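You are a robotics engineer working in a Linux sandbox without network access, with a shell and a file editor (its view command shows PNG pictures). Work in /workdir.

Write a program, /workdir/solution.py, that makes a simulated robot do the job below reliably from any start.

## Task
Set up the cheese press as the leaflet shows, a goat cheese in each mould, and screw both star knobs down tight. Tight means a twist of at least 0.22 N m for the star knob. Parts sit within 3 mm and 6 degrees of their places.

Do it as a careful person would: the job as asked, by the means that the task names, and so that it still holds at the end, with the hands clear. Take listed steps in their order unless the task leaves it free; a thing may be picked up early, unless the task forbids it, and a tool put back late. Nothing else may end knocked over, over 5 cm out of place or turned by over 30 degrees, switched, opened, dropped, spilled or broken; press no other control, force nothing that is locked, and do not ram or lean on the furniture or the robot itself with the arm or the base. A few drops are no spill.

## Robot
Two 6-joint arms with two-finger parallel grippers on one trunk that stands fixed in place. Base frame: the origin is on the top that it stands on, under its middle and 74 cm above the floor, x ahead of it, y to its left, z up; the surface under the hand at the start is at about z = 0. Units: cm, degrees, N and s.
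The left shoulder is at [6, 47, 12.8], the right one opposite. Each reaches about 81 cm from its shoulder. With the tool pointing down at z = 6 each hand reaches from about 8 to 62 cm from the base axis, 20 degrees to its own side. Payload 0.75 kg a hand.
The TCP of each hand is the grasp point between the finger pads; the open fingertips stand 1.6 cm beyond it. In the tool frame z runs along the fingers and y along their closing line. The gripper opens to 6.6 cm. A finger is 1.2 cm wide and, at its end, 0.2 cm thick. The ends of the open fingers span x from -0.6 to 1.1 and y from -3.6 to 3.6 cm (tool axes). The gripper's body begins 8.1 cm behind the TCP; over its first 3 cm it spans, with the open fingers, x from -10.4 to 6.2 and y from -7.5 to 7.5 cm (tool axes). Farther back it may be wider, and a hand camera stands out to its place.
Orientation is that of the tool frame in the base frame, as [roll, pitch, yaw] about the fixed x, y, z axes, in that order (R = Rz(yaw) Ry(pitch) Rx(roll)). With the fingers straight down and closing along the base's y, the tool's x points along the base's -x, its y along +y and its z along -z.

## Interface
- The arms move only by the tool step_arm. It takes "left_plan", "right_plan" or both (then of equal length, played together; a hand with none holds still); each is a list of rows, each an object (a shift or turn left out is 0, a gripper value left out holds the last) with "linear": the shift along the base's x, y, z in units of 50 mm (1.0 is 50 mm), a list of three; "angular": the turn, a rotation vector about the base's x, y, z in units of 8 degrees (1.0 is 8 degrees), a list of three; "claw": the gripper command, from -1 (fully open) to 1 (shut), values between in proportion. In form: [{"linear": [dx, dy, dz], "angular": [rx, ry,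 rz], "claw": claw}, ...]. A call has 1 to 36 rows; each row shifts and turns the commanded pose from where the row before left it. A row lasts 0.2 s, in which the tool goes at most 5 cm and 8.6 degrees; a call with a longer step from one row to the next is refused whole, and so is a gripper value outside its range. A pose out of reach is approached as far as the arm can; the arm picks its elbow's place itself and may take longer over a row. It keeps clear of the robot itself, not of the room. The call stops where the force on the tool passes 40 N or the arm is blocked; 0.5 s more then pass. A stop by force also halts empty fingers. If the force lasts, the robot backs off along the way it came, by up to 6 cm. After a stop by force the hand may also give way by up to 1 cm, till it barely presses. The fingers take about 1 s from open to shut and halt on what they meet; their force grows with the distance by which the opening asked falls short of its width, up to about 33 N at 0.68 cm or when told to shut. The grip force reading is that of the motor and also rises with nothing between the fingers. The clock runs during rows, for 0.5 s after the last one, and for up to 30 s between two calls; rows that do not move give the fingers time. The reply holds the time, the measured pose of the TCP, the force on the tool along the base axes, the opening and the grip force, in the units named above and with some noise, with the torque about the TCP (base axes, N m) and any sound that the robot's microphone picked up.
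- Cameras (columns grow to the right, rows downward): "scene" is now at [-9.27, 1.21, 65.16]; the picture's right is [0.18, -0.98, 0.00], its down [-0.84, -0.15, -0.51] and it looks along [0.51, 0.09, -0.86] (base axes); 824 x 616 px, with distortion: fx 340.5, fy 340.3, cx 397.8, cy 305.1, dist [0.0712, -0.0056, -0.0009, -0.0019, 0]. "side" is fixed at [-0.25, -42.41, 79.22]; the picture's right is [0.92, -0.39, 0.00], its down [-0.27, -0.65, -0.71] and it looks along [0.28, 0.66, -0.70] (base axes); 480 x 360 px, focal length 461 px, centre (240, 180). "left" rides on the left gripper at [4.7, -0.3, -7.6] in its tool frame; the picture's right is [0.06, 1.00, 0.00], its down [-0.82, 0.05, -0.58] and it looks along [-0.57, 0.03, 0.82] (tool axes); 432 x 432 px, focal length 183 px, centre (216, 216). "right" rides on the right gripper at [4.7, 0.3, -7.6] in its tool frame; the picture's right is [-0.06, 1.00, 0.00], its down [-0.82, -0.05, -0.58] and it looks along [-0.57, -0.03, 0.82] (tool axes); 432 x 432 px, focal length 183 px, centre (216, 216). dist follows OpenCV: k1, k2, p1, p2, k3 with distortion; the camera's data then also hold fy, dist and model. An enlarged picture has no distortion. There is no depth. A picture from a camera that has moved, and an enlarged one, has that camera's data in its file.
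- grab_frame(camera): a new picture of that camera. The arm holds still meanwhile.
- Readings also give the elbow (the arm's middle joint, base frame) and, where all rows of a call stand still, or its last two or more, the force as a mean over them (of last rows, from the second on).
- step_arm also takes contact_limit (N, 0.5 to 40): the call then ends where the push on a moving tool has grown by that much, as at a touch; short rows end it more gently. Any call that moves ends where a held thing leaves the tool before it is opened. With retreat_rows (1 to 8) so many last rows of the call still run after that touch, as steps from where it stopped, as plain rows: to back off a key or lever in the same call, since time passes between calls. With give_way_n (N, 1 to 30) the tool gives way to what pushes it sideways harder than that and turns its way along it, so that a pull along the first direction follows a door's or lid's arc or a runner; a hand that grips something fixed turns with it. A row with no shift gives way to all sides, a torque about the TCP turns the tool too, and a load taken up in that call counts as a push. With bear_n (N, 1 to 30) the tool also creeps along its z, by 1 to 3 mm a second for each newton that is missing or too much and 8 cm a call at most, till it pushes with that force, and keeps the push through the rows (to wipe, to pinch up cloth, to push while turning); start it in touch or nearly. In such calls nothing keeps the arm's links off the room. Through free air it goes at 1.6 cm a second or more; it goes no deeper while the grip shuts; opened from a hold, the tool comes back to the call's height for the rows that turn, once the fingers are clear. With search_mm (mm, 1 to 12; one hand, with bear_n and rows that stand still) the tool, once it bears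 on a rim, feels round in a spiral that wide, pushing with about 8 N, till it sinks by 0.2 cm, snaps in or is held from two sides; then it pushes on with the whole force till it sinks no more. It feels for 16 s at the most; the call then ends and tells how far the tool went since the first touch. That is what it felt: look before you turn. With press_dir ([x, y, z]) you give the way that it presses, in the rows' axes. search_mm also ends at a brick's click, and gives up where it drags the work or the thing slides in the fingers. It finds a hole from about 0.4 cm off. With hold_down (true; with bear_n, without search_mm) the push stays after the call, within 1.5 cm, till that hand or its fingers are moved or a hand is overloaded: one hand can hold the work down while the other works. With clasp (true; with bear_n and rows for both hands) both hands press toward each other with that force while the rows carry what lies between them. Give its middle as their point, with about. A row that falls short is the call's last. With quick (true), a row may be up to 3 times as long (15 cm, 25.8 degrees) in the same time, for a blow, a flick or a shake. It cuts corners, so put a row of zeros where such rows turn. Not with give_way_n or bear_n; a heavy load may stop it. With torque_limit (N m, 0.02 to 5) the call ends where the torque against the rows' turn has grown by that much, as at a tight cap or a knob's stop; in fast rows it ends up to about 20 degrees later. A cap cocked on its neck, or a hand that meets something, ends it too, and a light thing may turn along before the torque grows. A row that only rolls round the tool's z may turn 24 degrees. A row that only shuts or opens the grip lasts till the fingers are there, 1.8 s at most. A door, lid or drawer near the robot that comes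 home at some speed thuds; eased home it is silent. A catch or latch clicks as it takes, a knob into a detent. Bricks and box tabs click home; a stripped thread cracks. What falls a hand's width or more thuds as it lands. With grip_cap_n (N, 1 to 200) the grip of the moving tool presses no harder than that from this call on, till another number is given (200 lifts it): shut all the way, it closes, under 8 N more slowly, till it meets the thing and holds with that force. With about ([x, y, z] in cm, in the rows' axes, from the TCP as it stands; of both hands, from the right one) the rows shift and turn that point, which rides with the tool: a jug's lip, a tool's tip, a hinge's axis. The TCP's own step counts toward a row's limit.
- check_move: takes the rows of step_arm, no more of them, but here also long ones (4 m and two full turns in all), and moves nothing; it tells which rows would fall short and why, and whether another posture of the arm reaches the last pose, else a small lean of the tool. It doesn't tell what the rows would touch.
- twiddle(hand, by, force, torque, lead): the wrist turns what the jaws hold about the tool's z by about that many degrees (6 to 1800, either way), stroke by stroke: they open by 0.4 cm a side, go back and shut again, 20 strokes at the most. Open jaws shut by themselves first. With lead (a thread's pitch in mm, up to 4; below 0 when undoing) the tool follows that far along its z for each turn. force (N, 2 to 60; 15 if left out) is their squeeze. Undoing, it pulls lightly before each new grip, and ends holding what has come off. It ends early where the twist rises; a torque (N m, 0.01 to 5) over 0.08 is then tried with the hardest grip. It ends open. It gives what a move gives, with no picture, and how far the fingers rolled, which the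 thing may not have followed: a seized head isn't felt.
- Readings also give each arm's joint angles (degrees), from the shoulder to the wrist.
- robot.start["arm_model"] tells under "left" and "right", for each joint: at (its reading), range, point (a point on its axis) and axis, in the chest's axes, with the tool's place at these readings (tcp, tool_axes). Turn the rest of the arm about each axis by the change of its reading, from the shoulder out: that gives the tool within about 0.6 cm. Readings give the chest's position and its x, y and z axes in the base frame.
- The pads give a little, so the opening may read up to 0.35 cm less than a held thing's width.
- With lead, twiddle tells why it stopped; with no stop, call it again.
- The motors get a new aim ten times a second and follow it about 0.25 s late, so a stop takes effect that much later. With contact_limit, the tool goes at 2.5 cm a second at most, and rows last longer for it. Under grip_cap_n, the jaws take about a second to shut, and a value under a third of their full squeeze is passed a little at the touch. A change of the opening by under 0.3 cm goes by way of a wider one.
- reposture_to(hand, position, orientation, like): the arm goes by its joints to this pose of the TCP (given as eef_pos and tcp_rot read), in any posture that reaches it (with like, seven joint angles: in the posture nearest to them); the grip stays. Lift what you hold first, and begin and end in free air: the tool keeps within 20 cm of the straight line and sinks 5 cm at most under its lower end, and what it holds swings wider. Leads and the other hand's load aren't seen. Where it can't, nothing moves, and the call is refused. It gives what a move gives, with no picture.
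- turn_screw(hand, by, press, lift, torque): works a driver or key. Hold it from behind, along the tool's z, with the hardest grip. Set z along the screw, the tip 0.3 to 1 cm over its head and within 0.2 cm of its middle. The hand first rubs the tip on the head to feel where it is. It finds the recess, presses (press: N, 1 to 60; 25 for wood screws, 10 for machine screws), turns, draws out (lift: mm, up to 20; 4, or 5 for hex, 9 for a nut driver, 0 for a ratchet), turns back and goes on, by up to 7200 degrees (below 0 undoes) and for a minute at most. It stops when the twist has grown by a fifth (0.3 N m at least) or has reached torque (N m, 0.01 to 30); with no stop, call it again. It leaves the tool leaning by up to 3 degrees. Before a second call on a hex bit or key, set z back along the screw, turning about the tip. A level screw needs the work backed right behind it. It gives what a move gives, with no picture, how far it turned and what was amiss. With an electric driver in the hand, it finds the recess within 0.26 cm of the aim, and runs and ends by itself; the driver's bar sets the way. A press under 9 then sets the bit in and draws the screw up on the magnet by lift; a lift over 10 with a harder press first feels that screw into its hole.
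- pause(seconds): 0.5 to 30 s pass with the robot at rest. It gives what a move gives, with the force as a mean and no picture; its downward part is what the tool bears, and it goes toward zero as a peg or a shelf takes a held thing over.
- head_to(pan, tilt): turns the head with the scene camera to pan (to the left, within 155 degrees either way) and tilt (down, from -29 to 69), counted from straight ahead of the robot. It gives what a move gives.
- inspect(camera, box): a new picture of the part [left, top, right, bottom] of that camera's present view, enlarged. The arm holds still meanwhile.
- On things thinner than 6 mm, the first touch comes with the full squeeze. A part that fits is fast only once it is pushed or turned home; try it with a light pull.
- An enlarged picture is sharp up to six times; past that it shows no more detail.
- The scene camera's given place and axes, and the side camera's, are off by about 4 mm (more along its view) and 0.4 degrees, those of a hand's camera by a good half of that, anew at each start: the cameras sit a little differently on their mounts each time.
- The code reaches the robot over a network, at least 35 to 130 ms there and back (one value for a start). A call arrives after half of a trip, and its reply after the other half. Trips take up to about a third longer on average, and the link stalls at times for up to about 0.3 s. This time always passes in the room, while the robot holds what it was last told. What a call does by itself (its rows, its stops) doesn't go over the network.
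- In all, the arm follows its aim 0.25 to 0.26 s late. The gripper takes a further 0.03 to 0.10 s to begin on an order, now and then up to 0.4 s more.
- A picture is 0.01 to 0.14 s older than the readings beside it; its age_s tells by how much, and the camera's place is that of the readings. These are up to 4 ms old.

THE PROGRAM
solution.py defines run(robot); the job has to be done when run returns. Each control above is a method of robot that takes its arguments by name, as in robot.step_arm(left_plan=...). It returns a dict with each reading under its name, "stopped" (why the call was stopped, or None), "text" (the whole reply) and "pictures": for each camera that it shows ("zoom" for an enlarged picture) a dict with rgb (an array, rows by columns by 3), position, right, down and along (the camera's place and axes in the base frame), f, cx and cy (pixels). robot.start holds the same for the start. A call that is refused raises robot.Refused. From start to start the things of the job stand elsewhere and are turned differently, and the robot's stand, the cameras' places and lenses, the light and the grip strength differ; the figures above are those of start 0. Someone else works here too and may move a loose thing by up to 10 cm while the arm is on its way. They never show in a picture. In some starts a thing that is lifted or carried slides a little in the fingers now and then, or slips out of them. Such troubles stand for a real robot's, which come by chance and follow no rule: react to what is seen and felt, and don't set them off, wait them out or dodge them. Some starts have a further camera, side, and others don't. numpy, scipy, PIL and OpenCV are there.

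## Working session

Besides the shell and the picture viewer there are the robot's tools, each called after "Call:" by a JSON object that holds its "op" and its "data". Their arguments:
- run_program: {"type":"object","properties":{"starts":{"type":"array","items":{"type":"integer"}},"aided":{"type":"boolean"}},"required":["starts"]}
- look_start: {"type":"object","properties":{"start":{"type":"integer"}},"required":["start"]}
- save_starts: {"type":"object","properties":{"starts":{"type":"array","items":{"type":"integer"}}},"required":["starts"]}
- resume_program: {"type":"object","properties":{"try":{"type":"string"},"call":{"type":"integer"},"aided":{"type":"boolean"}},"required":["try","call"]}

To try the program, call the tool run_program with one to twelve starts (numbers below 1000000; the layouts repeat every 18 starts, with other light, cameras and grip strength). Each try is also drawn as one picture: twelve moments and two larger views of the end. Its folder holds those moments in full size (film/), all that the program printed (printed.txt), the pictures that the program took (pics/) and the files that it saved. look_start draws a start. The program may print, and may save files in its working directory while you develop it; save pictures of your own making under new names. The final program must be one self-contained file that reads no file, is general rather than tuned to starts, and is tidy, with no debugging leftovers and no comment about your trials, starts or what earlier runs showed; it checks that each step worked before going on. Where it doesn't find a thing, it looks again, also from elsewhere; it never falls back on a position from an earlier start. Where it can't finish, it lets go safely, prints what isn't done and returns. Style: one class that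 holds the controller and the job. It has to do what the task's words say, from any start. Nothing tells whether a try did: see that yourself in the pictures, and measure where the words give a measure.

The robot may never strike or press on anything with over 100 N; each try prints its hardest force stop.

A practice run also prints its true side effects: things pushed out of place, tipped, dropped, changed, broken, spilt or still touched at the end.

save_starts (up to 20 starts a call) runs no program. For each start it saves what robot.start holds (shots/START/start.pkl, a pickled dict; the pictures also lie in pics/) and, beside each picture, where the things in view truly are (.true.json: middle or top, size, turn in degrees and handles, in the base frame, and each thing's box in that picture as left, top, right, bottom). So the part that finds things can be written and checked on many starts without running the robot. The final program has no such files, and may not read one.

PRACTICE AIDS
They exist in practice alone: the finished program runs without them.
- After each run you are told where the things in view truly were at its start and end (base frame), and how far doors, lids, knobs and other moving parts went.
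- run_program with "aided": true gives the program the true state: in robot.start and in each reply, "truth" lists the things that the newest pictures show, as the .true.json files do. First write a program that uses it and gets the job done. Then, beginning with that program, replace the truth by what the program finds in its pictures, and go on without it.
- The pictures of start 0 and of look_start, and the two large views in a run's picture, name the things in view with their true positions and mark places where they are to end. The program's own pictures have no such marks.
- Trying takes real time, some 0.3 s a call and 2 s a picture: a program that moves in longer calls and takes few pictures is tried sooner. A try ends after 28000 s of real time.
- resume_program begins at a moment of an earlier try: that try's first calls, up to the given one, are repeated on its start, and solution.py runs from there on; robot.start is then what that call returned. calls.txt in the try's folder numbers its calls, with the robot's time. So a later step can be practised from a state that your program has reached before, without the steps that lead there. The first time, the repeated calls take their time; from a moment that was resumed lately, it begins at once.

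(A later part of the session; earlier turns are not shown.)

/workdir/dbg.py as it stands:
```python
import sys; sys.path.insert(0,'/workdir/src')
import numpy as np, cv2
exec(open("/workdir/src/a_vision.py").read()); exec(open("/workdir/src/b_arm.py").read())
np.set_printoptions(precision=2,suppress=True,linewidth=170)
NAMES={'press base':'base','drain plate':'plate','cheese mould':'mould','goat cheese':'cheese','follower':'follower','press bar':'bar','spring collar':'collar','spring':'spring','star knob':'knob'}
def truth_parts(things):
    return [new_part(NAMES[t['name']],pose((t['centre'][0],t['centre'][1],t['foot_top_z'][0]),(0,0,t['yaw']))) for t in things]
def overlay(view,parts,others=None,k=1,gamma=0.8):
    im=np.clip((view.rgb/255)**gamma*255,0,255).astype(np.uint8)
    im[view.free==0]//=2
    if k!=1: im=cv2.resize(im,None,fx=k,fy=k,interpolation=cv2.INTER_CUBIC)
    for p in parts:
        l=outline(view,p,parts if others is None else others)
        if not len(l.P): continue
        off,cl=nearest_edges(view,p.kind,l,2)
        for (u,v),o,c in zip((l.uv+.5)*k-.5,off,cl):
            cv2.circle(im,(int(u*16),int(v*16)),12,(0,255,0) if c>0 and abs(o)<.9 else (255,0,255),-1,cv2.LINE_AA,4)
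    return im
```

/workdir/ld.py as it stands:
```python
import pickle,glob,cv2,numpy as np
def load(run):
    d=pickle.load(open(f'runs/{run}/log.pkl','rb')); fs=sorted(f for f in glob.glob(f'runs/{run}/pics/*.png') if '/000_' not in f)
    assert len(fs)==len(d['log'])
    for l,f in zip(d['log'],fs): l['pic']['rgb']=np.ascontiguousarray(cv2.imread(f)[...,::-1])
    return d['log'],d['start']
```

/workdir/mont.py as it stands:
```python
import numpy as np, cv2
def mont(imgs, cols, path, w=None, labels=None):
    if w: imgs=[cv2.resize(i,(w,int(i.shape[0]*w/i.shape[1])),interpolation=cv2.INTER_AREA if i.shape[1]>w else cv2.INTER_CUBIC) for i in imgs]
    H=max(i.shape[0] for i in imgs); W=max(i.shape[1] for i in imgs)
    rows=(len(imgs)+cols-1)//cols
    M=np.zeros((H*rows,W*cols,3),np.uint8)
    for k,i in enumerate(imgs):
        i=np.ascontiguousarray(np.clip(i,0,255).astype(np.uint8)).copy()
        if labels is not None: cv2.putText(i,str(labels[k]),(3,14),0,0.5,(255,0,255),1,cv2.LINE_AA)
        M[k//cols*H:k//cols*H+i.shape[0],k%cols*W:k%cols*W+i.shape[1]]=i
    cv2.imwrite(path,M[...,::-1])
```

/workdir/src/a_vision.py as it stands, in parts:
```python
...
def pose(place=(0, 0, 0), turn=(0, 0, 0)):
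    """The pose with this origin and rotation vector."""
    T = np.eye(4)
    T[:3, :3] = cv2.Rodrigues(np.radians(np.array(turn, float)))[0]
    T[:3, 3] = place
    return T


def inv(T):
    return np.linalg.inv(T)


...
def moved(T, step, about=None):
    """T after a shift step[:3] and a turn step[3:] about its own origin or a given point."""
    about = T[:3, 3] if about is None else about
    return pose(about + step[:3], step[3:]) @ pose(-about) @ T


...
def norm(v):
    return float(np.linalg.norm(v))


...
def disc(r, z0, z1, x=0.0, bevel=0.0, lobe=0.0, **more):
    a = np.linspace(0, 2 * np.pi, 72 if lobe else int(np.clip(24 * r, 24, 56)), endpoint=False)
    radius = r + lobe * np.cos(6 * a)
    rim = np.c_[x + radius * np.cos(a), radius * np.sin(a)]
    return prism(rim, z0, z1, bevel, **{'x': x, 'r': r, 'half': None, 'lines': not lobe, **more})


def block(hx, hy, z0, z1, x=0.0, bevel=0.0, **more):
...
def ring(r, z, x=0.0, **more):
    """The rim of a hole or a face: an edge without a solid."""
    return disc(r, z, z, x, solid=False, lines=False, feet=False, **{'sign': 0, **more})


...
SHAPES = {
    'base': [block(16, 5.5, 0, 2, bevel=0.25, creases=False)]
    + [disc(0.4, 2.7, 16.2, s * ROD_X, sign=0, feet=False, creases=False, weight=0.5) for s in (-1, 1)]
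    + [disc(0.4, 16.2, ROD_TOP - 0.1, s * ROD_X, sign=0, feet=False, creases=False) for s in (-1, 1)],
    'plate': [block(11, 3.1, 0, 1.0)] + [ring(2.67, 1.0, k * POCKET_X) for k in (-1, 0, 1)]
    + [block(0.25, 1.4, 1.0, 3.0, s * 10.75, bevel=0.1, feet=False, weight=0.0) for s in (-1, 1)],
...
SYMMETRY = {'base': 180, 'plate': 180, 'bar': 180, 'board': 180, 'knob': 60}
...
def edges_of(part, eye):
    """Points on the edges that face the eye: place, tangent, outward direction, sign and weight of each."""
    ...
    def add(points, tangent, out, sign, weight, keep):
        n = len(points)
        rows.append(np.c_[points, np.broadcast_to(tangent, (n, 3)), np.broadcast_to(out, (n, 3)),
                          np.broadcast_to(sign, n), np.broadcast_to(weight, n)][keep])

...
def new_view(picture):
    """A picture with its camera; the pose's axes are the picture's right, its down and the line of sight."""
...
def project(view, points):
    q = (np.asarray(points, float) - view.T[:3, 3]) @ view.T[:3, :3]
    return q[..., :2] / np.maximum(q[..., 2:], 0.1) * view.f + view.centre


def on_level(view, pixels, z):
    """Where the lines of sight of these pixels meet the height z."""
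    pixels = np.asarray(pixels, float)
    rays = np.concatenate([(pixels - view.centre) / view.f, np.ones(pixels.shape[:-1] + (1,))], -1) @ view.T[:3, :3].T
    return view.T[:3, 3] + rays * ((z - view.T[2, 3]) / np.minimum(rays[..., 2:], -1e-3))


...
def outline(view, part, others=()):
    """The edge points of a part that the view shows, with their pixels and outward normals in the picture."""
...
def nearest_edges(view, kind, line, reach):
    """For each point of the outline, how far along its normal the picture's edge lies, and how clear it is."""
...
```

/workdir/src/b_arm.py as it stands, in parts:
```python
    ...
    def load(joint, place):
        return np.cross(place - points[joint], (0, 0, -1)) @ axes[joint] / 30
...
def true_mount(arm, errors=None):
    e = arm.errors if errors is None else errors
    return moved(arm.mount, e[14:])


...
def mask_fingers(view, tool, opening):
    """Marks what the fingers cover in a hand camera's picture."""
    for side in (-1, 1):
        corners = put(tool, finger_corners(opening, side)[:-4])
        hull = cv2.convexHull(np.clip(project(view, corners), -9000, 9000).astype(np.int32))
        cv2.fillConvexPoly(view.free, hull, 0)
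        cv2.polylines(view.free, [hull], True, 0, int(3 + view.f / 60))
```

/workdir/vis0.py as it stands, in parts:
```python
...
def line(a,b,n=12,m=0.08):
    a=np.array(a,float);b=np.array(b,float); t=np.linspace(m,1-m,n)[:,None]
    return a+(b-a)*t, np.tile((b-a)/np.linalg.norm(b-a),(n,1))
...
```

```bash
cd /workdir && cat > t5.py <<'E'
from dbg import *
import pickle
for s in (3,8,13):
    L=pickle.load(open(f'runs/006_start{s}/log.pkl','rb'))['log']
    print(s)
    for i,l in enumerate(L):
        if s!=3 and l['tag']=='ramp' and i not in(10,31,42): continue
        if l['tag']=='off':continue
        if s==3 and l['tag']=='ramp' and i%2: continue
        print(l['tag'].ljust(8),'%5.1f'%l['t'],'%5.2f'%l['d'][0],*[(l[h]['q']-l[h]['c']).round(1) for h in('left','right')])
E
python t5.py; python -c "import matplotlib" 
```

```text
3
ramp      12.2  0.00 [0.2 0.1 0.6 0.  0.  0.1] [-0.   0.2  0.9  0.1 -0.2 -0.1]
ramp      13.8  0.30 [-0.   0.1  0.8 -0.3 -0.2 -0.1] [-0.   0.2  1.1 -0.2 -0.4 -0.3]
ramp      15.5  0.60 [-0.1  0.2  0.6 -0.1  0.  -0.2] [-0.1  0.2  1.  -0.1 -0.3 -0.4]
ramp      17.1  0.90 [-0.   0.   0.8 -0.4 -0.3 -0.1] [-0.1  0.3  0.7 -0.2  0.  -0.3]
ramp      18.8  1.20 [-0.1  0.   0.8 -0.3 -0.1 -0.2] [-0.1  0.2  0.8  0.  -0.1 -0.4]
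ramp      20.4  1.50 [-0.1  0.3  0.6 -0.1  0.  -0.3] [-0.1  0.   1.1 -0.3 -0.4 -0.3]
ramp      22.0  1.35 [ 0.   0.5  0.4  0.1  0.2 -0.1] [ 0.   0.2  0.9 -0.1 -0.2 -0.1]
ramp      23.7  1.05 [ 0.   0.8  0.1  0.2  0.5 -0. ] [ 0.   0.5  0.6  0.2  0.1 -0.1]
ramp      25.5  0.75 [ 0.   1.1 -0.2  0.4  0.4 -0. ] [-0.1  0.8  0.3  0.5  0.2 -0.2]
ramp      27.1  0.45 [ 0.1  1.3 -0.2  0.2  0.5  0.1] [ 0.2  1.1 -0.  -0.   0.3 -0. ]
ramp      28.7  0.15 [ 0.1  1.5 -0.3  0.1  0.5  0.1] [ 0.1  1.4 -0.1  0.3  0.5 -0.1]
ramp      30.5 -0.15 [ 0.2  1.   0.2  0.1 -0.   0.3] [ 0.2  1.6 -0.   0.2  0.4 -0. ]
ramp      32.2 -0.45 [ 0.1  1.3 -0.1  0.3  0.3  0.2] [ 0.   1.5  0.1  0.4  0.2 -0.1]
ramp      33.9 -0.75 [0.1 1.2 0.1 0.2 0.2 0.3] [ 0.   1.6 -0.1  0.3  0.4 -0. ]
ramp      35.5 -1.05 [0.2 1.2 0.1 0.2 0.3 0.3] [ 0.1  1.4  0.1  0.3  0.1 -0. ]
ramp      37.1 -1.35 [0.2 1.3 0.2 0.1 0.1 0.4] [ 0.1  1.4 -0.   0.2  0.3  0.1]
ramp      38.8 -1.50 [0.2 1.3 0.  0.2 0.2 0.3] [ 0.1  1.5 -0.2  0.3  0.4  0. ]
ramp      40.4 -0.90 [-0.   0.7  0.7 -0.2 -0.2  0. ] [-0.1  0.9  0.5 -0.1 -0.1 -0.3]
ramp      42.0 -0.30 [-0.2  0.1  1.  -0.1 -0.2 -0.3] [-0.2  0.3  0.9  0.  -0.2 -0.4]
ramp      43.6  0.30 [-0.1  0.1  0.9 -0.2 -0.4 -0.3] [-0.   0.1  1.  -0.4 -0.2 -0.3]
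ramp      45.3  0.90 [ 0.1 -0.1  1.1 -0.3 -0.5 -0.1] [-0.   0.2  0.9 -0.2  0.   0.1]
ramp      46.9  1.50 [-0.2  0.2  0.8 -0.1 -0.2 -0.4] [-0.   0.2  0.9 -0.2 -0.2  0. ]
wait      48.5  1.50 [-0.2  0.2  0.7 -0.1 -0.2 -0.4] [-0.   0.4  0.8  0.   0.   0. ]
wait      50.1  1.50 [-0.2  0.3  0.7 -0.1 -0.2 -0.4] [-0.   0.4  0.7  0.   0.   0. ]
wait      51.8  1.50 [-0.2  0.3  0.6  0.  -0.2 -0.4] [-0.   0.4  0.7  0.   0.   0. ]
wait      53.4  1.50 [-0.1  0.3  0.6  0.  -0.2 -0.4] [-0.   0.4  0.7  0.   0.   0. ]
dither12  60.0  0.00 [ 0.1  0.6  0.5 -0.1 -0.2  0.3] [-0.   0.6  0.4  0.1  0.  -0.2]
dither24  66.7  0.00 [ 0.2  0.7  0.4 -0.2 -0.1  0.3] [ 0.2  1.   0.3 -0.1  0.1 -0.1]
dither8   71.7  0.00 [ 0.3  0.5  0.5 -0.2 -0.3  0.3] [0.1 0.8 0.4 0.1 0.  0. ]
dither12  78.3  0.00 [ 0.2  0.6  0.5 -0.2 -0.1  0.2] [-0.   0.8  0.4  0.1 -0.1 -0.1]
dither24  85.0  0.00 [ 0.1  0.4  0.5 -0.1  0.   0.2] [-0.   0.5  0.6  0.1 -0.1  0.1]
dither8   90.0  0.00 [ 0.2  0.6  0.6 -0.1 -0.2  0.1] [ 0.1  0.7  0.4  0.   0.1 -0.1]
dither12  96.7  0.00 [ 0.1  0.6  0.4 -0.1  0.   0.1] [-0.   0.5  0.7  0.1  0.  -0.3]
dither24 103.3  0.00 [ 0.3  0.4  0.7  0.  -0.1  0.3] [-0.   0.8  0.4  0.   0.4 -0.3]
dither8  108.3  0.00 [ 0.3  0.5  0.6 -0.1 -0.3  0.3] [ 0.1  0.6  0.5  0.1  0.1 -0.1]
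dither12 115.0  0.00 [ 0.2  0.6  0.6 -0.1 -0.2  0.4] [ 0.1  0.5  0.7 -0.2  0.1 -0.2]
dither24 121.7  0.00 [ 0.3  0.4  0.5 -0.2  0.   0.6] [-0.   0.3  0.7  0.   0.  -0.1]
dither8  126.7  0.00 [ 0.2  0.5  0.4 -0.1 -0.2  0.1] [0.2 0.6 0.7 0.  0.4 0. ]
8
ramp      19.4  1.50 [-0.2  0.1  0.8 -0.1 -0.2 -0.1] [-0.2  0.3  0.7 -0.1  0.  -0.1]
ramp      35.8 -1.50 [-0.2  1.2  0.   0.4  0.1 -0.4] [0.1 1.3 0.  0.1 0.3 0.1]
ramp      44.3  1.50 [-0.3  0.1  1.  -0.1 -0.4 -0.2] [-0.2  0.2  0.9 -0.  -0.3 -0.1]
wait      45.9  1.50 [-0.3  0.1  0.9  0.  -0.4 -0.1] [-0.2  0.2  0.8 -0.  -0.3 -0.1]
wait      47.4  1.50 [-0.3  0.1  0.8  0.  -0.3 -0.1] [-0.2  0.2  0.8 -0.  -0.3 -0.1]
wait      49.0  1.50 [-0.2  0.2  0.8  0.  -0.3 -0.1] [-0.2  0.2  0.7 -0.  -0.3 -0.1]
wait      50.6  1.50 [-0.2  0.2  0.7  0.  -0.3 -0.1] [-0.2  0.2  0.7 -0.  -0.3 -0.1]
dither12  57.2  0.00 [ 0.   0.6  0.6 -0.1 -0.1 -0.2] [ 0.2  0.6  0.6 -0.1 -0.1  0.1]
dither24  63.8  0.00 [ 0.1  0.7  0.7  0.  -0.3  0.1] [-0.   0.6  0.3 -0.   0.2  0. ]
dither8   68.8  0.00 [ 0.1  0.7  0.4 -0.1 -0.2 -0. ] [-0.   0.9  0.4  0.1  0.1 -0.2]
dither12  75.3  0.00 [ 0.   0.7  0.4  0.  -0.1 -0.1] [-0.   0.7  0.2 -0.2  0.1  0.2]
dither24  81.9  0.00 [ 0.   0.5  0.5 -0.1 -0.2  0.1] [ 0.1  0.5  0.5 -0.   0.2  0.1]
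dither8   87.0  0.00 [ 0.1  0.6  0.9 -0.1 -0.4 -0. ] [0.1 0.7 0.6 0.1 0.1 0. ]
dither12  93.5  0.00 [-0.1  0.4  0.4  0.1  0.  -0.3] [-0.   0.6  0.8 -0.   0.   0.2]
dither24 100.1  0.00 [ 0.   0.5  0.5 -0.1 -0.1  0.2] [ 0.2  0.4  0.9 -0.1 -0.1  0.1]
dither8  105.1  0.00 [ 0.   0.4  0.6  0.  -0.1  0.1] [-0.   0.5  0.5 -0.   0.3  0. ]
dither12 111.8  0.00 [-0.1  0.5  0.5  0.1  0.  -0.3] [ 0.2  0.3  0.8 -0.1  0.2  0.1]
dither24 118.4  0.00 [ 0.1  0.4  0.8  0.  -0.3  0.2] [ 0.3  0.3  0.6 -0.1  0.3  0.3]
dither8  123.4  0.00 [-0.1  0.4  0.6  0.2  0.  -0.1] [ 0.3  0.1  0.9 -0.2  0.1  0.2]
13
ramp      17.3  1.50 [-0.1  0.1  0.8 -0.1  0.   0.1] [-0.1 -0.1  1.1 -0.1 -0.5  0. ]
ramp      33.2 -1.50 [ 0.3  1.3 -0.1  0.2  0.3  0.1] [ 0.4  1.6 -0.1  0.1  0.2  0.1]
ramp      41.5  1.50 [ 0.1 -0.   1.  -0.5 -0.4  0.1] [-0.1  0.4  0.6 -0.4  0.   0.1]
wait      43.1  1.50 [ 0.2 -0.   1.  -0.5 -0.4  0.2] [-0.   0.4  0.5 -0.4  0.   0.2]
wait      44.6  1.50 [ 0.2 -0.   0.9 -0.5 -0.4  0.2] [-0.   0.4  0.5 -0.4  0.   0.2]
wait      46.2  1.50 [ 0.2 -0.   0.9 -0.5 -0.4  0.2] [-0.   0.4  0.4 -0.4  0.   0.2]
wait      47.7  1.50 [ 0.2 -0.   0.8 -0.5 -0.4  0.2] [-0.   0.4  0.4 -0.4  0.   0.2]
dither12  54.2  0.00 [ 0.2  0.7  0.6 -0.1 -0.2 -0.1] [ 0.2  0.7  0.3 -0.1  0.2  0.2]
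dither24  60.8  0.00 [ 0.2  0.6  0.5 -0.1 -0.1  0.1] [ 0.1  1.   0.2 -0.1  0.3  0.1]
dither8   65.7  0.00 [ 0.1  0.8  0.5 -0.1 -0.3 -0. ] [0.2 0.8 0.5 0.  0.  0.2]
dither12  72.2  0.00 [ 0.2  0.6  0.4  0.  -0.1 -0.1] [ 0.1  0.6  0.6 -0.1  0.1  0.1]
dither24  78.7  0.00 [ 0.1  0.6  0.5 -0.1  0.1 -0.1] [-0.   0.6  0.4  0.   0.1  0.1]
dither8   83.8  0.00 [ 0.1  0.4  0.6 -0.1  0.   0.1] [ 0.1  0.7  0.4  0.  -0.1  0.1]
dither12  90.3  0.00 [-0.   0.7  0.4  0.   0.  -0.1] [-0.   0.7  0.5  0.   0.1  0.1]
dither24  96.8  0.00 [0.3 0.6 0.6 0.  0.  0.1] [ 0.1  0.6  0.6  0.  -0.1  0.2]
dither8  101.7  0.00 [ 0.4  0.4  0.6  0.1 -0.2  0.5] [0.2 0.6 0.7 0.  0.1 0.1]
dither12 108.2  0.00 [ 0.2  0.6  0.5  0.  -0.2 -0. ] [-0.1  0.7  0.3 -0.1  0.1  0.1]
dither24 114.8  0.00 [ 0.1  0.4  0.5 -0.1  0.  -0.1] [ 0.1  0.4  0.8  0.  -0.2  0.1]
dither8  119.7  0.00 [-0.   0.6  0.5  0.  -0.3 -0.1] [0.2 0.4 0.6 0.  0.1 0.2]Traceback (most recent call last):
  File "<string>", line 1, in <module>
    import matplotlib
ModuleNotFoundError: No module named 'matplotlib'
```

```bash
cd /workdir
python - <<'E'
import json
d=json.load(open('/workdir/shots/13/pics/000_scene.true.json'))
print({k:v for k,v in d.items() if k!='things'})
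seen=set()
for t in d['things']:
    if t['name'] not in seen: print(t); seen.add(t['name'])
E
cat > t6.py <<'E'
from dbg import *
from ld import load
from mont import mont
import pickle
O=pickle.load(open('t3.pkl','rb'))
L,st=load('005_start13')
ims=[l['pic']['rgb'] for l in L if l['tag']=='b' and l['cam']=='left'][1:5]
mont([((i/255)**.7*255) for i in ims],2,'pics/a.png',w=800)
E
python t6.py
```

```text
{'time_s': 0.0}
{'name': 'press base', 'centre': [17.8, 5.7, 9.4], 'size': [32.0, 11.0, 18.7], 'yaw': -94.0, 'tilt': 0, 'foot_top_z': [0.0, 18.7], 'box': [331, 300, 510, 423]}
{'name': 'drain plate', 'centre': [31.1, -4.6, 1.5], 'size': [22.0, 6.2, 3.0], 'yaw': -84.0, 'tilt': 0, 'foot_top_z': [0.0, 3.0], 'box': [424, 307, 532, 347]}
{'name': 'cheese mould', 'centre': [14.5, 27.6, 2.8], 'size': [5.2, 5.2, 5.6], 'yaw': -93.0, 'tilt': 0, 'foot_top_z': [0.0, 5.6], 'box': [289, 335, 322, 370]}
{'name': 'goat cheese', 'centre': [21.7, 36.6, 3.1], 'size': [4.3, 4.3, 3.8], 'yaw': -91.0, 'tilt': 0, 'foot_top_z': [1.2, 5.0], 'box': [267, 300, 293, 325]}
{'name': 'follower', 'centre': [19.1, 49.1, 2.0], 'size': [4.4, 4.4, 4.0], 'yaw': -125.0, 'tilt': 0, 'foot_top_z': [0.0, 4.0], 'box': [214, 304, 237, 326]}
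{'name': 'press bar', 'centre': [47.0, 4.5, 0.8], 'size': [31.0, 3.4, 1.6], 'yaw': -90.0, 'tilt': 0, 'foot_top_z': [0.0, 1.6], 'box': [386, 243, 514, 283]}
{'name': 'spring collar', 'centre': [41.4, -11.9, 0.4], 'size': [2.8, 2.8, 0.8], 'yaw': -93.0, 'tilt': 0, 'foot_top_z': [0.0, 0.8], 'box': [507, 290, 521, 302]}
{'name': 'spring', 'centre': [31.1, 11.7, 1.8], 'size': [1.9, 1.9, 3.6], 'yaw': -114.0, 'tilt': 0, 'foot_top_z': [0.0, 3.6], 'box': [400, 299, 408, 314]}
```

View /workdir/pics/a.png

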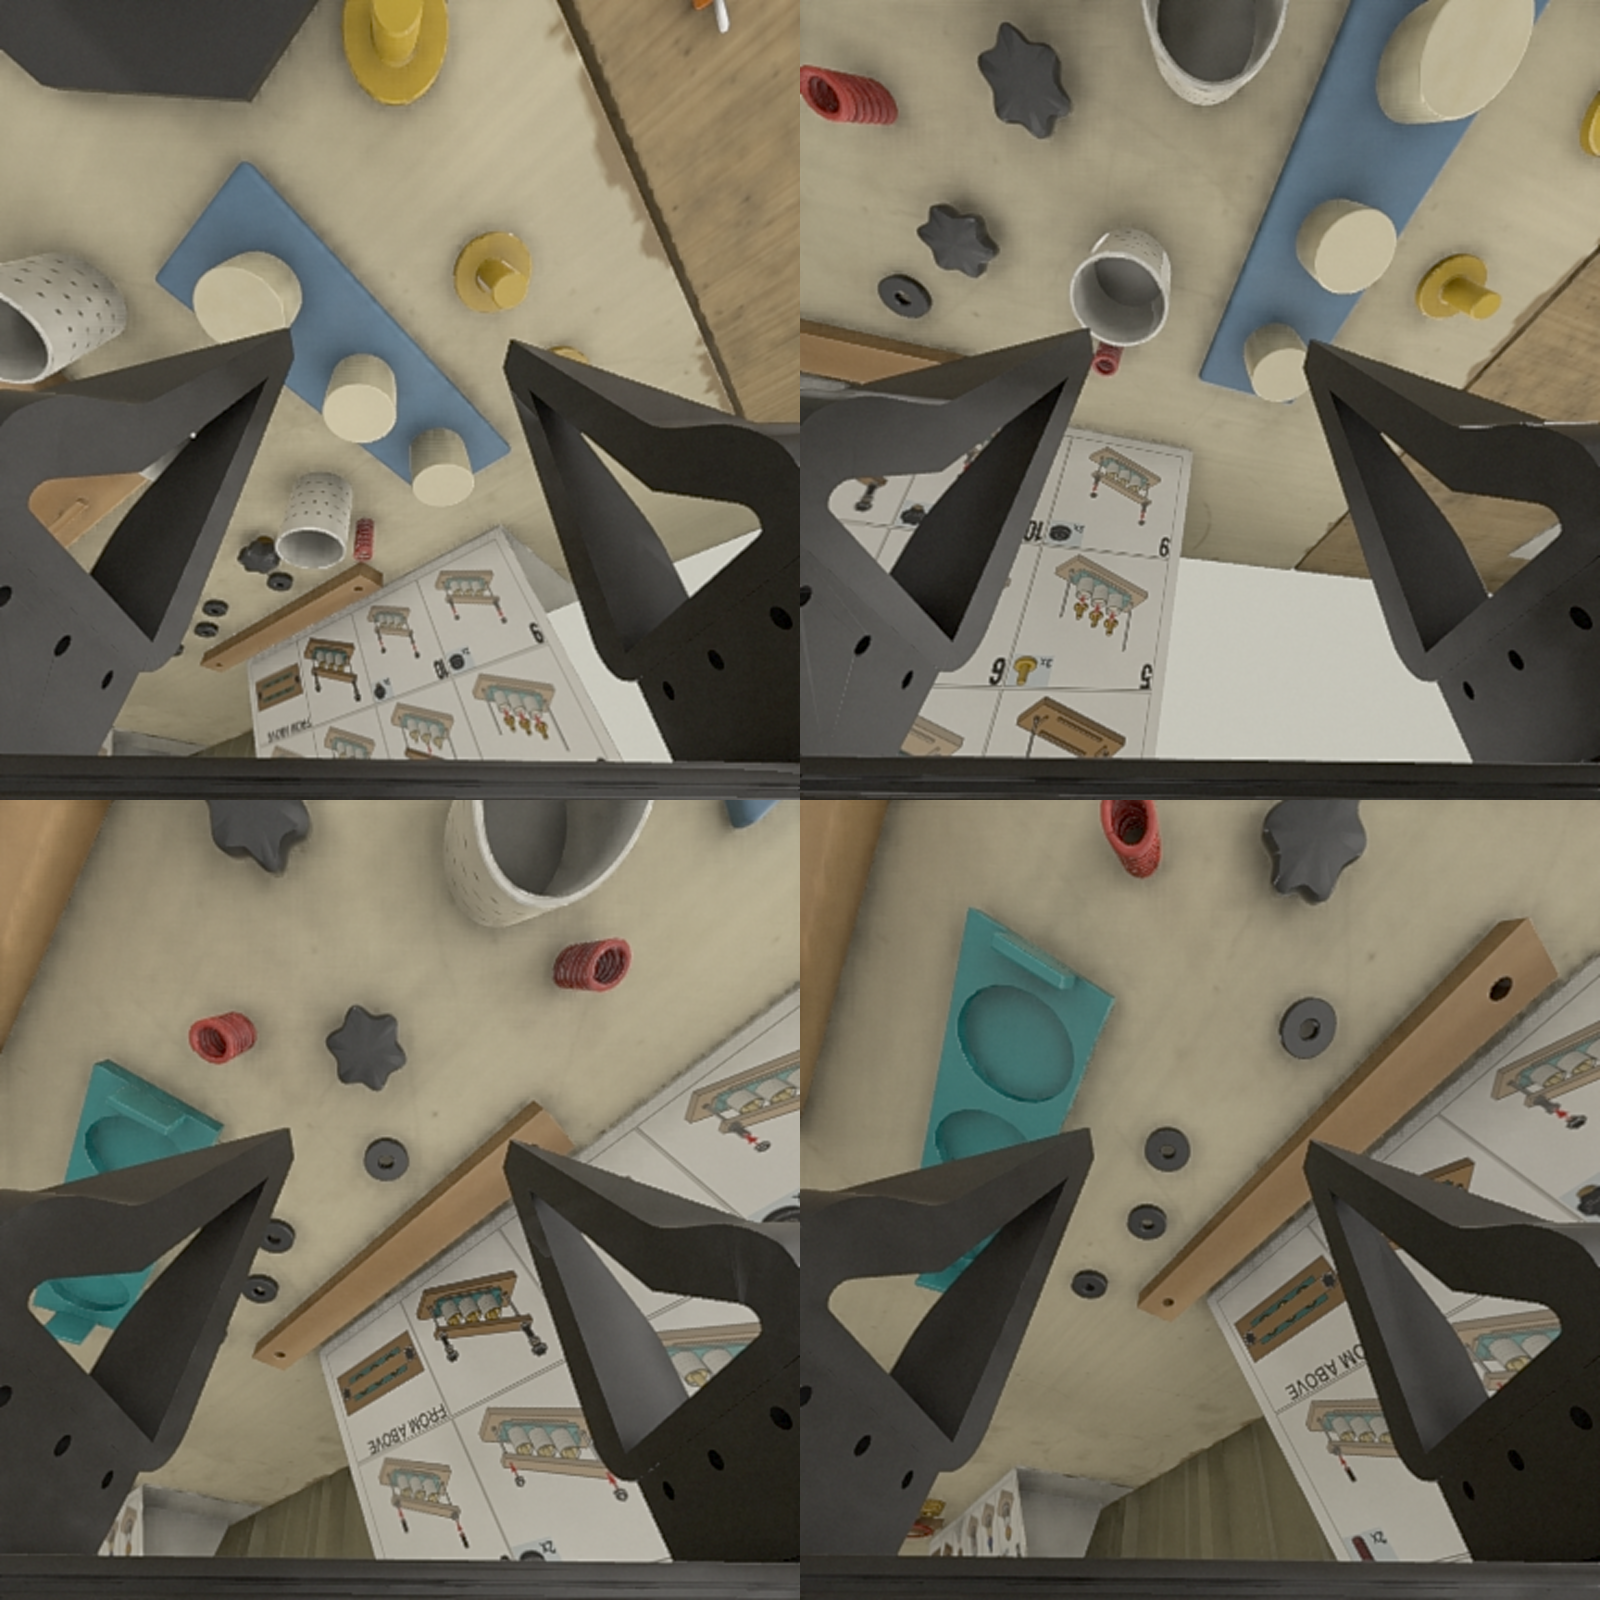

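```bash
cd /workdir && cat > t6.py <<'E'
from dbg import *
from ld import load
from mont import mont
import pickle
O=pickle.load(open('t3.pkl','rb'))
ims=[]
for s in (13,8,3,17):
    L,st=load(f'005_start{s}')
    ims.append(([l['pic']['rgb'] for l in L if l['tag']=='wide'][0]/255)**.8*255)
mont(ims,2,'pics/a.png')
E
python t6.py
```

```text
(no output)
```

View /workdir/pics/a.png

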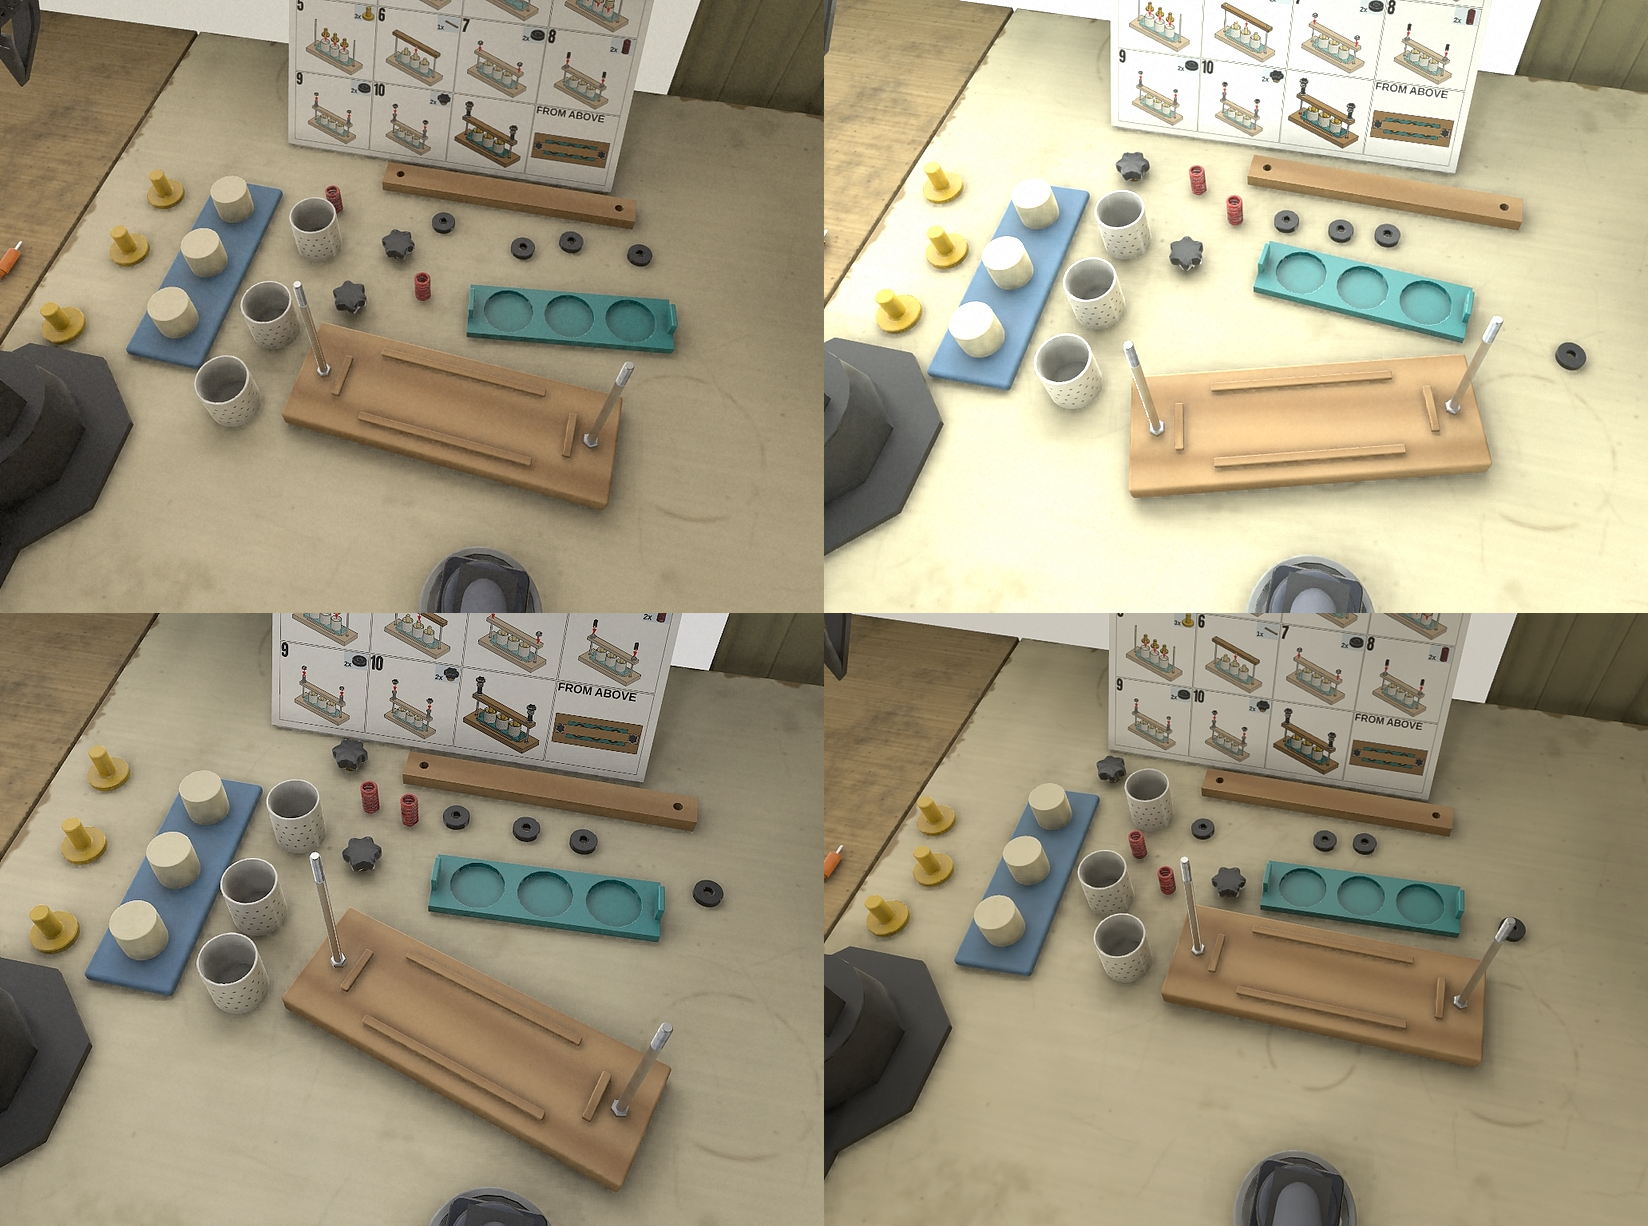

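```bash
cd /workdir && cat > t6.py <<'E'
from dbg import *
from ld import load
import pickle
O=pickle.load(open('t3.pkl','rb'))
px={13:[(288,143),(611,192),(293,0)],8:[(1111-824,126),(1457-824,172)],3:[(272,724-613),(644,781-613)],17:[(1108-824,751-613),(1431-824,796-613)]}
for s in px:
    L,st=load(f'005_start{s}')
    v=new_view([l['pic'] for l in L if l['tag']=='wide'][0]); v.T=O[s]['scene']@inv(new_view([l['pic'] for l in L if l['tag']=='l'][0]).T)@v.T
    print(s,on_level(v,px[s][:2],0).round(1).tolist(),[p.T[:2,3] for p in O[s]['parts'] if p.kind=='bar'])
    if s==13:
        l=[l for l in L if l['tag']=='b' and l['cam']=='left'][2]
        w=new_view(l['pic']); w.T=[o['T'] for o in O[s]['obs'] if o['n']==l['n']][0]
        a=np.array([(1191-800,452),(1155-800,757)])*432/800
        print(on_level(w,a[:1],0))
        def ray(v,p): return v.T[:3,:3]@np.r_[(np.array(p)-v.centre)/v.f,1]
        d=np.cross(np.cross(ray(w,a[0]),ray(w,a[1])),np.cross(ray(v,px[s][0]),ray(v,px[s][2]))); print(d/norm(d))
        l=[l for l in L if l['tag']=='b' and l['cam']=='left'][4]
        w=new_view(l['pic']); w.T=[o['T'] for o in O[s]['obs'] if o['n']==l['n']][0]
        a=np.array([(1207-800,1297-800),(1335-800,1557-800)])*432/800
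        print(on_level(w,a[:1],0))
        d=np.cross(np.cross(ray(w,a[0]),ray(w,a[1])),np.cross(ray(v,px[s][1]),ray(v,(650,0)))); print(d/norm(d))
E
python t6.py
cat > t7.py <<'E'
# refine dimensions: per-parameter scan of the robust edge residual with refits
from dbg import *
from ld import load
from mont import mont
import pickle
O=pickle.load(open('t3.pkl','rb'))
ims=[]
for s in (3,9):
    L,st=load(f'005_start{s}')
    P=O[s]['parts']
    v=new_view([l['pic'] for l in L if l['tag']=='r'][0]); v.T=O[s]['scene']@inv(new_view([l['pic'] for l in L if l['tag']=='l'][0]).T)@v.T
    c=project(v,P[0].T[:3,3]).astype(int)
    im=overlay(v,P,k=2); ims.append(im[max(0,2*c[1]-400):2*c[1]+300,max(0,2*c[0]-650):2*c[0]+650])
mont(ims,1,'pics/a.png')
E
python t7.py
```

```text
13 [[49.9, 34.3, 0.0], [50.2, -8.1, 0.0]] [array([46.4 ,  4.55])]
[[50.2  34.21  0.  ]]
[0.72 0.08 0.69]
[[50.06 -8.17  0.  ]]
[0.45 0.03 0.89]
8 [[50.7, 33.8, 0.0], [51.8, -8.8, 0.0]] [array([46.39, -0.4 ])]
3 [[51.0, 34.1, 0.0], [51.2, -8.3, 0.0]] [array([47.05,  1.82])]
17 [[50.7, 34.8, 0.0], [51.7, -8.0, 0.0]] [array([47.31,  5.03])]
```

View /workdir/pics/a.png

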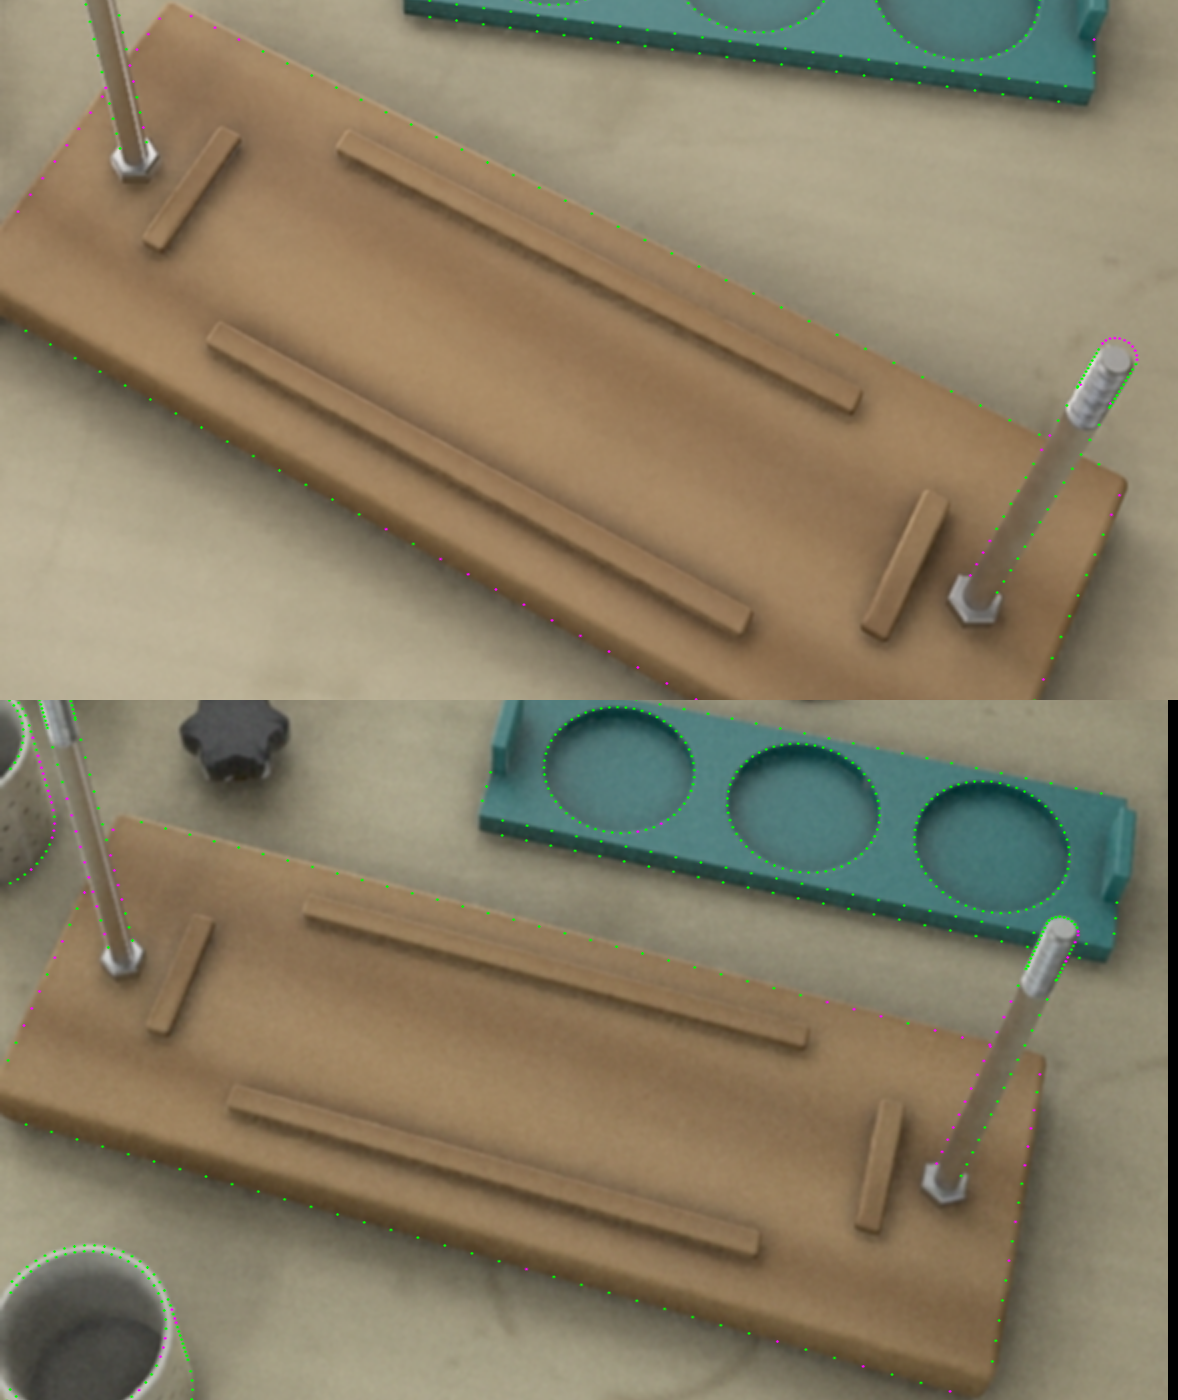

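```bash
cd /workdir && cat > t8.py <<'E'
from dbg import *
import dbg
from ld import load
import pickle,time
O=pickle.load(open('t3.pkl','rb'))
TH=dict(bx=16,by=5.5,bh=2.0,bb=.25,rx=13.5,rt=18.6,rr=.4,ph=1.0,pr=2.67,px=6.6,phx=11,phy=3.1,mr=2.6,mi=2.4,mh=5.6,cr=2.15,ch=3.8,fr=2.2,fh=.8,fs=.85,ft=4,
 hx=13.5,hr=.49,barx=15.5,bary=1.7,barh=1.6,cor=1.4,coi=.465,coh=.8,sr=.9,sh=3.6,si=.58)
def shapes(t):
    t=Record(**t); S=dbg.SHAPES
    S['base']=[block(t.bx,t.by,0,t.bh,bevel=t.bb,creases=False)]+[disc(t.rr,2.7,16.2,s*t.rx,sign=0,feet=False,creases=False,weight=.3) for s in(-1,1)]+[disc(t.rr,16.2,t.rt,s*t.rx,sign=0,feet=False,creases=False) for s in(-1,1)]
    S['plate']=[block(t.phx,t.phy,0,t.ph)]+[ring(t.pr,t.ph,k*t.px) for k in(-1,0,1)]+[block(0.25,1.4,1.0,3.0,s*10.75,bevel=0.1,feet=False,weight=0.0) for s in(-1,1)]
    S['mould']=[disc(t.mr,0,t.mh,bore=2.4,sign=0,bevel=.05,creases=False),ring(t.mi,t.mh,sign=1)]
    S['cheese']=[disc(t.cr,0,t.ch,bevel=.2,sign=0)]
    S['follower']=[disc(t.fr,0,t.fh,bevel=.15,creases=False),disc(t.fs,.8,t.ft,bevel=.1,feet=False)]
    S['bar']=[block(t.barx,t.bary,0,t.barh)]+[ring(t.hr,t.barh,s*t.hx) for s in(-1,1)]
    S['collar']=[disc(t.cor,0,t.coh,bevel=.05,creases=False),ring(t.coi,t.coh)]
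    S['spring']=[disc(t.sr,0,t.sh,bevel=.15,creases=False),ring(t.si,t.sh-.1)]
    return dict(S)
OWN=dict(base='bx by bh bb rx rt rr',plate='ph pr px phx phy',mould='mr mi mh',cheese='cr ch',follower='fr fh fs ft',bar='hx hr barx bary barh',collar='cor coi coh',spring='sr sh si')
names=list(TH); T0=dict(TH); prior=np.array([.01 if n in('bx','phx','barx','mh') else .15 for n in names])
D={}
for s in O:
    L,st=load(f'005_start{s}'); V=[]
    base=O[s]['scene']@inv(new_view([l['pic'] for l in L if l['tag']=='l'][0]).T)
    for l in L:
        if l['tag'] in('l','r'):
            v=new_view(l['pic']); v.T=base@v.T; V.append(v)
        if l['tag'] in('b','z'):
            v=new_view(l['pic']); v.T=[o['T'] for o in O[s]['obs'] if o['n']==l['n']][0]; mask_fingers(v,v.T@inv(true_mount(O[s][l['cam']])),6.6); V.append(v)
    for v in V: v.rgb=v.rgb.astype(np.float32)
    D[s]=V
for it,reach in enumerate((7,6,5,4,3,2.5,2)):
    S0=shapes(TH); SD={n:shapes({**TH,n:TH[n]+1e-4}) for n in names}
    H=np.diag(prior**-2.); b=-(np.array([TH[n]-T0[n] for n in names]))/prior**2; keep={}; tot=[]
    for s in O:
        P=O[s]['parts']; V=D[s]; n=6*len(V)+3*len(P); N=n+len(names)
        A=np.zeros((N,N)); B=np.zeros(N)
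        for i,v in enumerate(V):
            eye,R=v.T[:3,3],v.T[:3,:3]
            for k,p in enumerate(P):
                dbg.SHAPES.update(S0); line=outline(v,p,P)
                if len(line.P)<4: continue
                off,cl=nearest_edges(v,p.kind,line,reach)
                q=(line.P-eye)@R; sc=v.f/q[:,2]
                g=np.c_[line.n,-(line.n*q[:,:2]).sum(1)/q[:,2]]*sc[:,None]@R.T
                E0=edges_of(p,eye)[:,:3]; idx=np.abs(E0[None]-line.P[:,None]).sum(2).argmin(1)
                cols=list(range(6*i,6*i+6))+list(range(6*len(V)+3*k,6*len(V)+3*k+3))
                J=[-np.c_[g,np.radians(np.cross(line.P-eye,g))],g[:,:2],np.radians(np.cross(line.P-p.T[:3,3],g))[:,2:]*(p.kind in SYMMETRY)]
                ok=True
                for m in OWN[p.kind].split():
                    dbg.SHAPES.update(SD[m]); E1=edges_of(p,eye)[:,:3]
                    if E1.shape!=E0.shape: J.append(np.zeros((len(g),1)))
                    else: J.append((np.clip((E1-E0)[idx]*1e4,-2,2)*g).sum(1)[:,None])
                    cols.append(n+names.index(m))
                J=np.hstack(J); sg=np.hypot(.35,.012*sc); w=line.weight*cl/(1+(off/(1.3*sg+(reach-2)/2))**2)**2/(2*sg)**2
                A[np.ix_(cols,cols)]+=(J.T*w)@J; B[cols]+=J.T@(w*off); tot.append((p.kind,np.average(np.abs(off)<.3+1.5*sg,weights=line.weight)))
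        A[:n,:n]+=np.eye(n)*1.0
        Ai=np.linalg.inv(A[:n,:n]); H+=A[n:,n:]-A[n:,:n]@Ai@A[:n,n:]; b+=B[n:]-A[n:,:n]@Ai@B[:n]; keep[s]=(Ai,A[:n,n:],B[:n])
    dt=np.linalg.solve(H,b)
    for m,d in zip(names,dt): TH[m]+=d
    for s in O:
        Ai,C,B=keep[s]; x=Ai@(B-C@dt); V=D[s]
        for i,v in enumerate(V): v.T=moved(v.T,x[6*i:6*i+6])
        for k,p in enumerate(O[s]['parts']):
            d=x[6*len(V)+3*k:][:3]; p.T=moved(p.T,np.r_[d[:2],0,0,0,d[2]])
    print(it,{k:round(np.mean([t for kk,t in tot if kk==k]),2) for k in OWN})
print({k:round(v,3) for k,v in TH.items()})
pickle.dump((TH,{s:([v.T for v in D[s]],O[s]['parts']) for s in O}),open('t8.pkl','wb'))
from mont import mont
shapes(TH)
mont([overlay(D[s][i],O[s]['parts'],k=2) for s in(13,3) for i in (9,-3)],2,'pics/a.png')
E
time python t8.py 2>&1 | sed 's/np.float64//g'
```

```text
0 {'base': (0.57), 'plate': (0.82), 'mould': (0.6), 'cheese': (0.92), 'follower': (0.77), 'bar': (0.89), 'collar': (0.78), 'spring': (0.68)}
1 {'base': (0.73), 'plate': (0.86), 'mould': (0.64), 'cheese': (0.93), 'follower': (0.81), 'bar': (0.93), 'collar': (0.85), 'spring': (0.95)}
2 {'base': (0.77), 'plate': (0.88), 'mould': (0.65), 'cheese': (0.94), 'follower': (0.82), 'bar': (0.95), 'collar': (0.87), 'spring': (0.95)}
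3 {'base': (0.79), 'plate': (0.9), 'mould': (0.69), 'cheese': (0.95), 'follower': (0.83), 'bar': (0.96), 'collar': (0.89), 'spring': (0.95)}
4 {'base': (0.8), 'plate': (0.93), 'mould': (0.74), 'cheese': (0.95), 'follower': (0.84), 'bar': (0.97), 'collar': (0.9), 'spring': (0.96)}
5 {'base': (0.8), 'plate': (0.94), 'mould': (0.78), 'cheese': (0.96), 'follower': (0.85), 'bar': (0.98), 'collar': (0.91), 'spring': (0.96)}
6 {'base': (0.8), 'plate': (0.95), 'mould': (0.8), 'cheese': (0.96), 'follower': (0.85), 'bar': (0.98), 'collar': (0.91), 'spring': (0.96)}
{'bx': (16.026), 'by': (5.489), 'bh': (2.32), 'bb': (0.288), 'rx': (13.536), 'rt': (18.459), 'rr': (0.377), 'ph': (1.043), 'pr': (2.659), 'px': (6.603), 'phx': (10.984), 'phy': (3.089), 'mr': (2.603), 'mi': (2.363), 'mh': (5.571), 'cr': (2.144), 'ch': (3.786), 'fr': (2.242), 'fh': (0.702), 'fs': (0.841), 'ft': (3.978), 'hx': (13.528), 'hr': (0.456), 'barx': (15.497), 'bary': (1.709), 'barh': (1.526), 'cor': (1.381), 'coi': (0.44), 'coh': (0.7), 'sr': (0.869), 'sh': (3.406), 'si': (0.58)}
real	0m58.062s
user	1m1.109s
sys	0m1.024s
```

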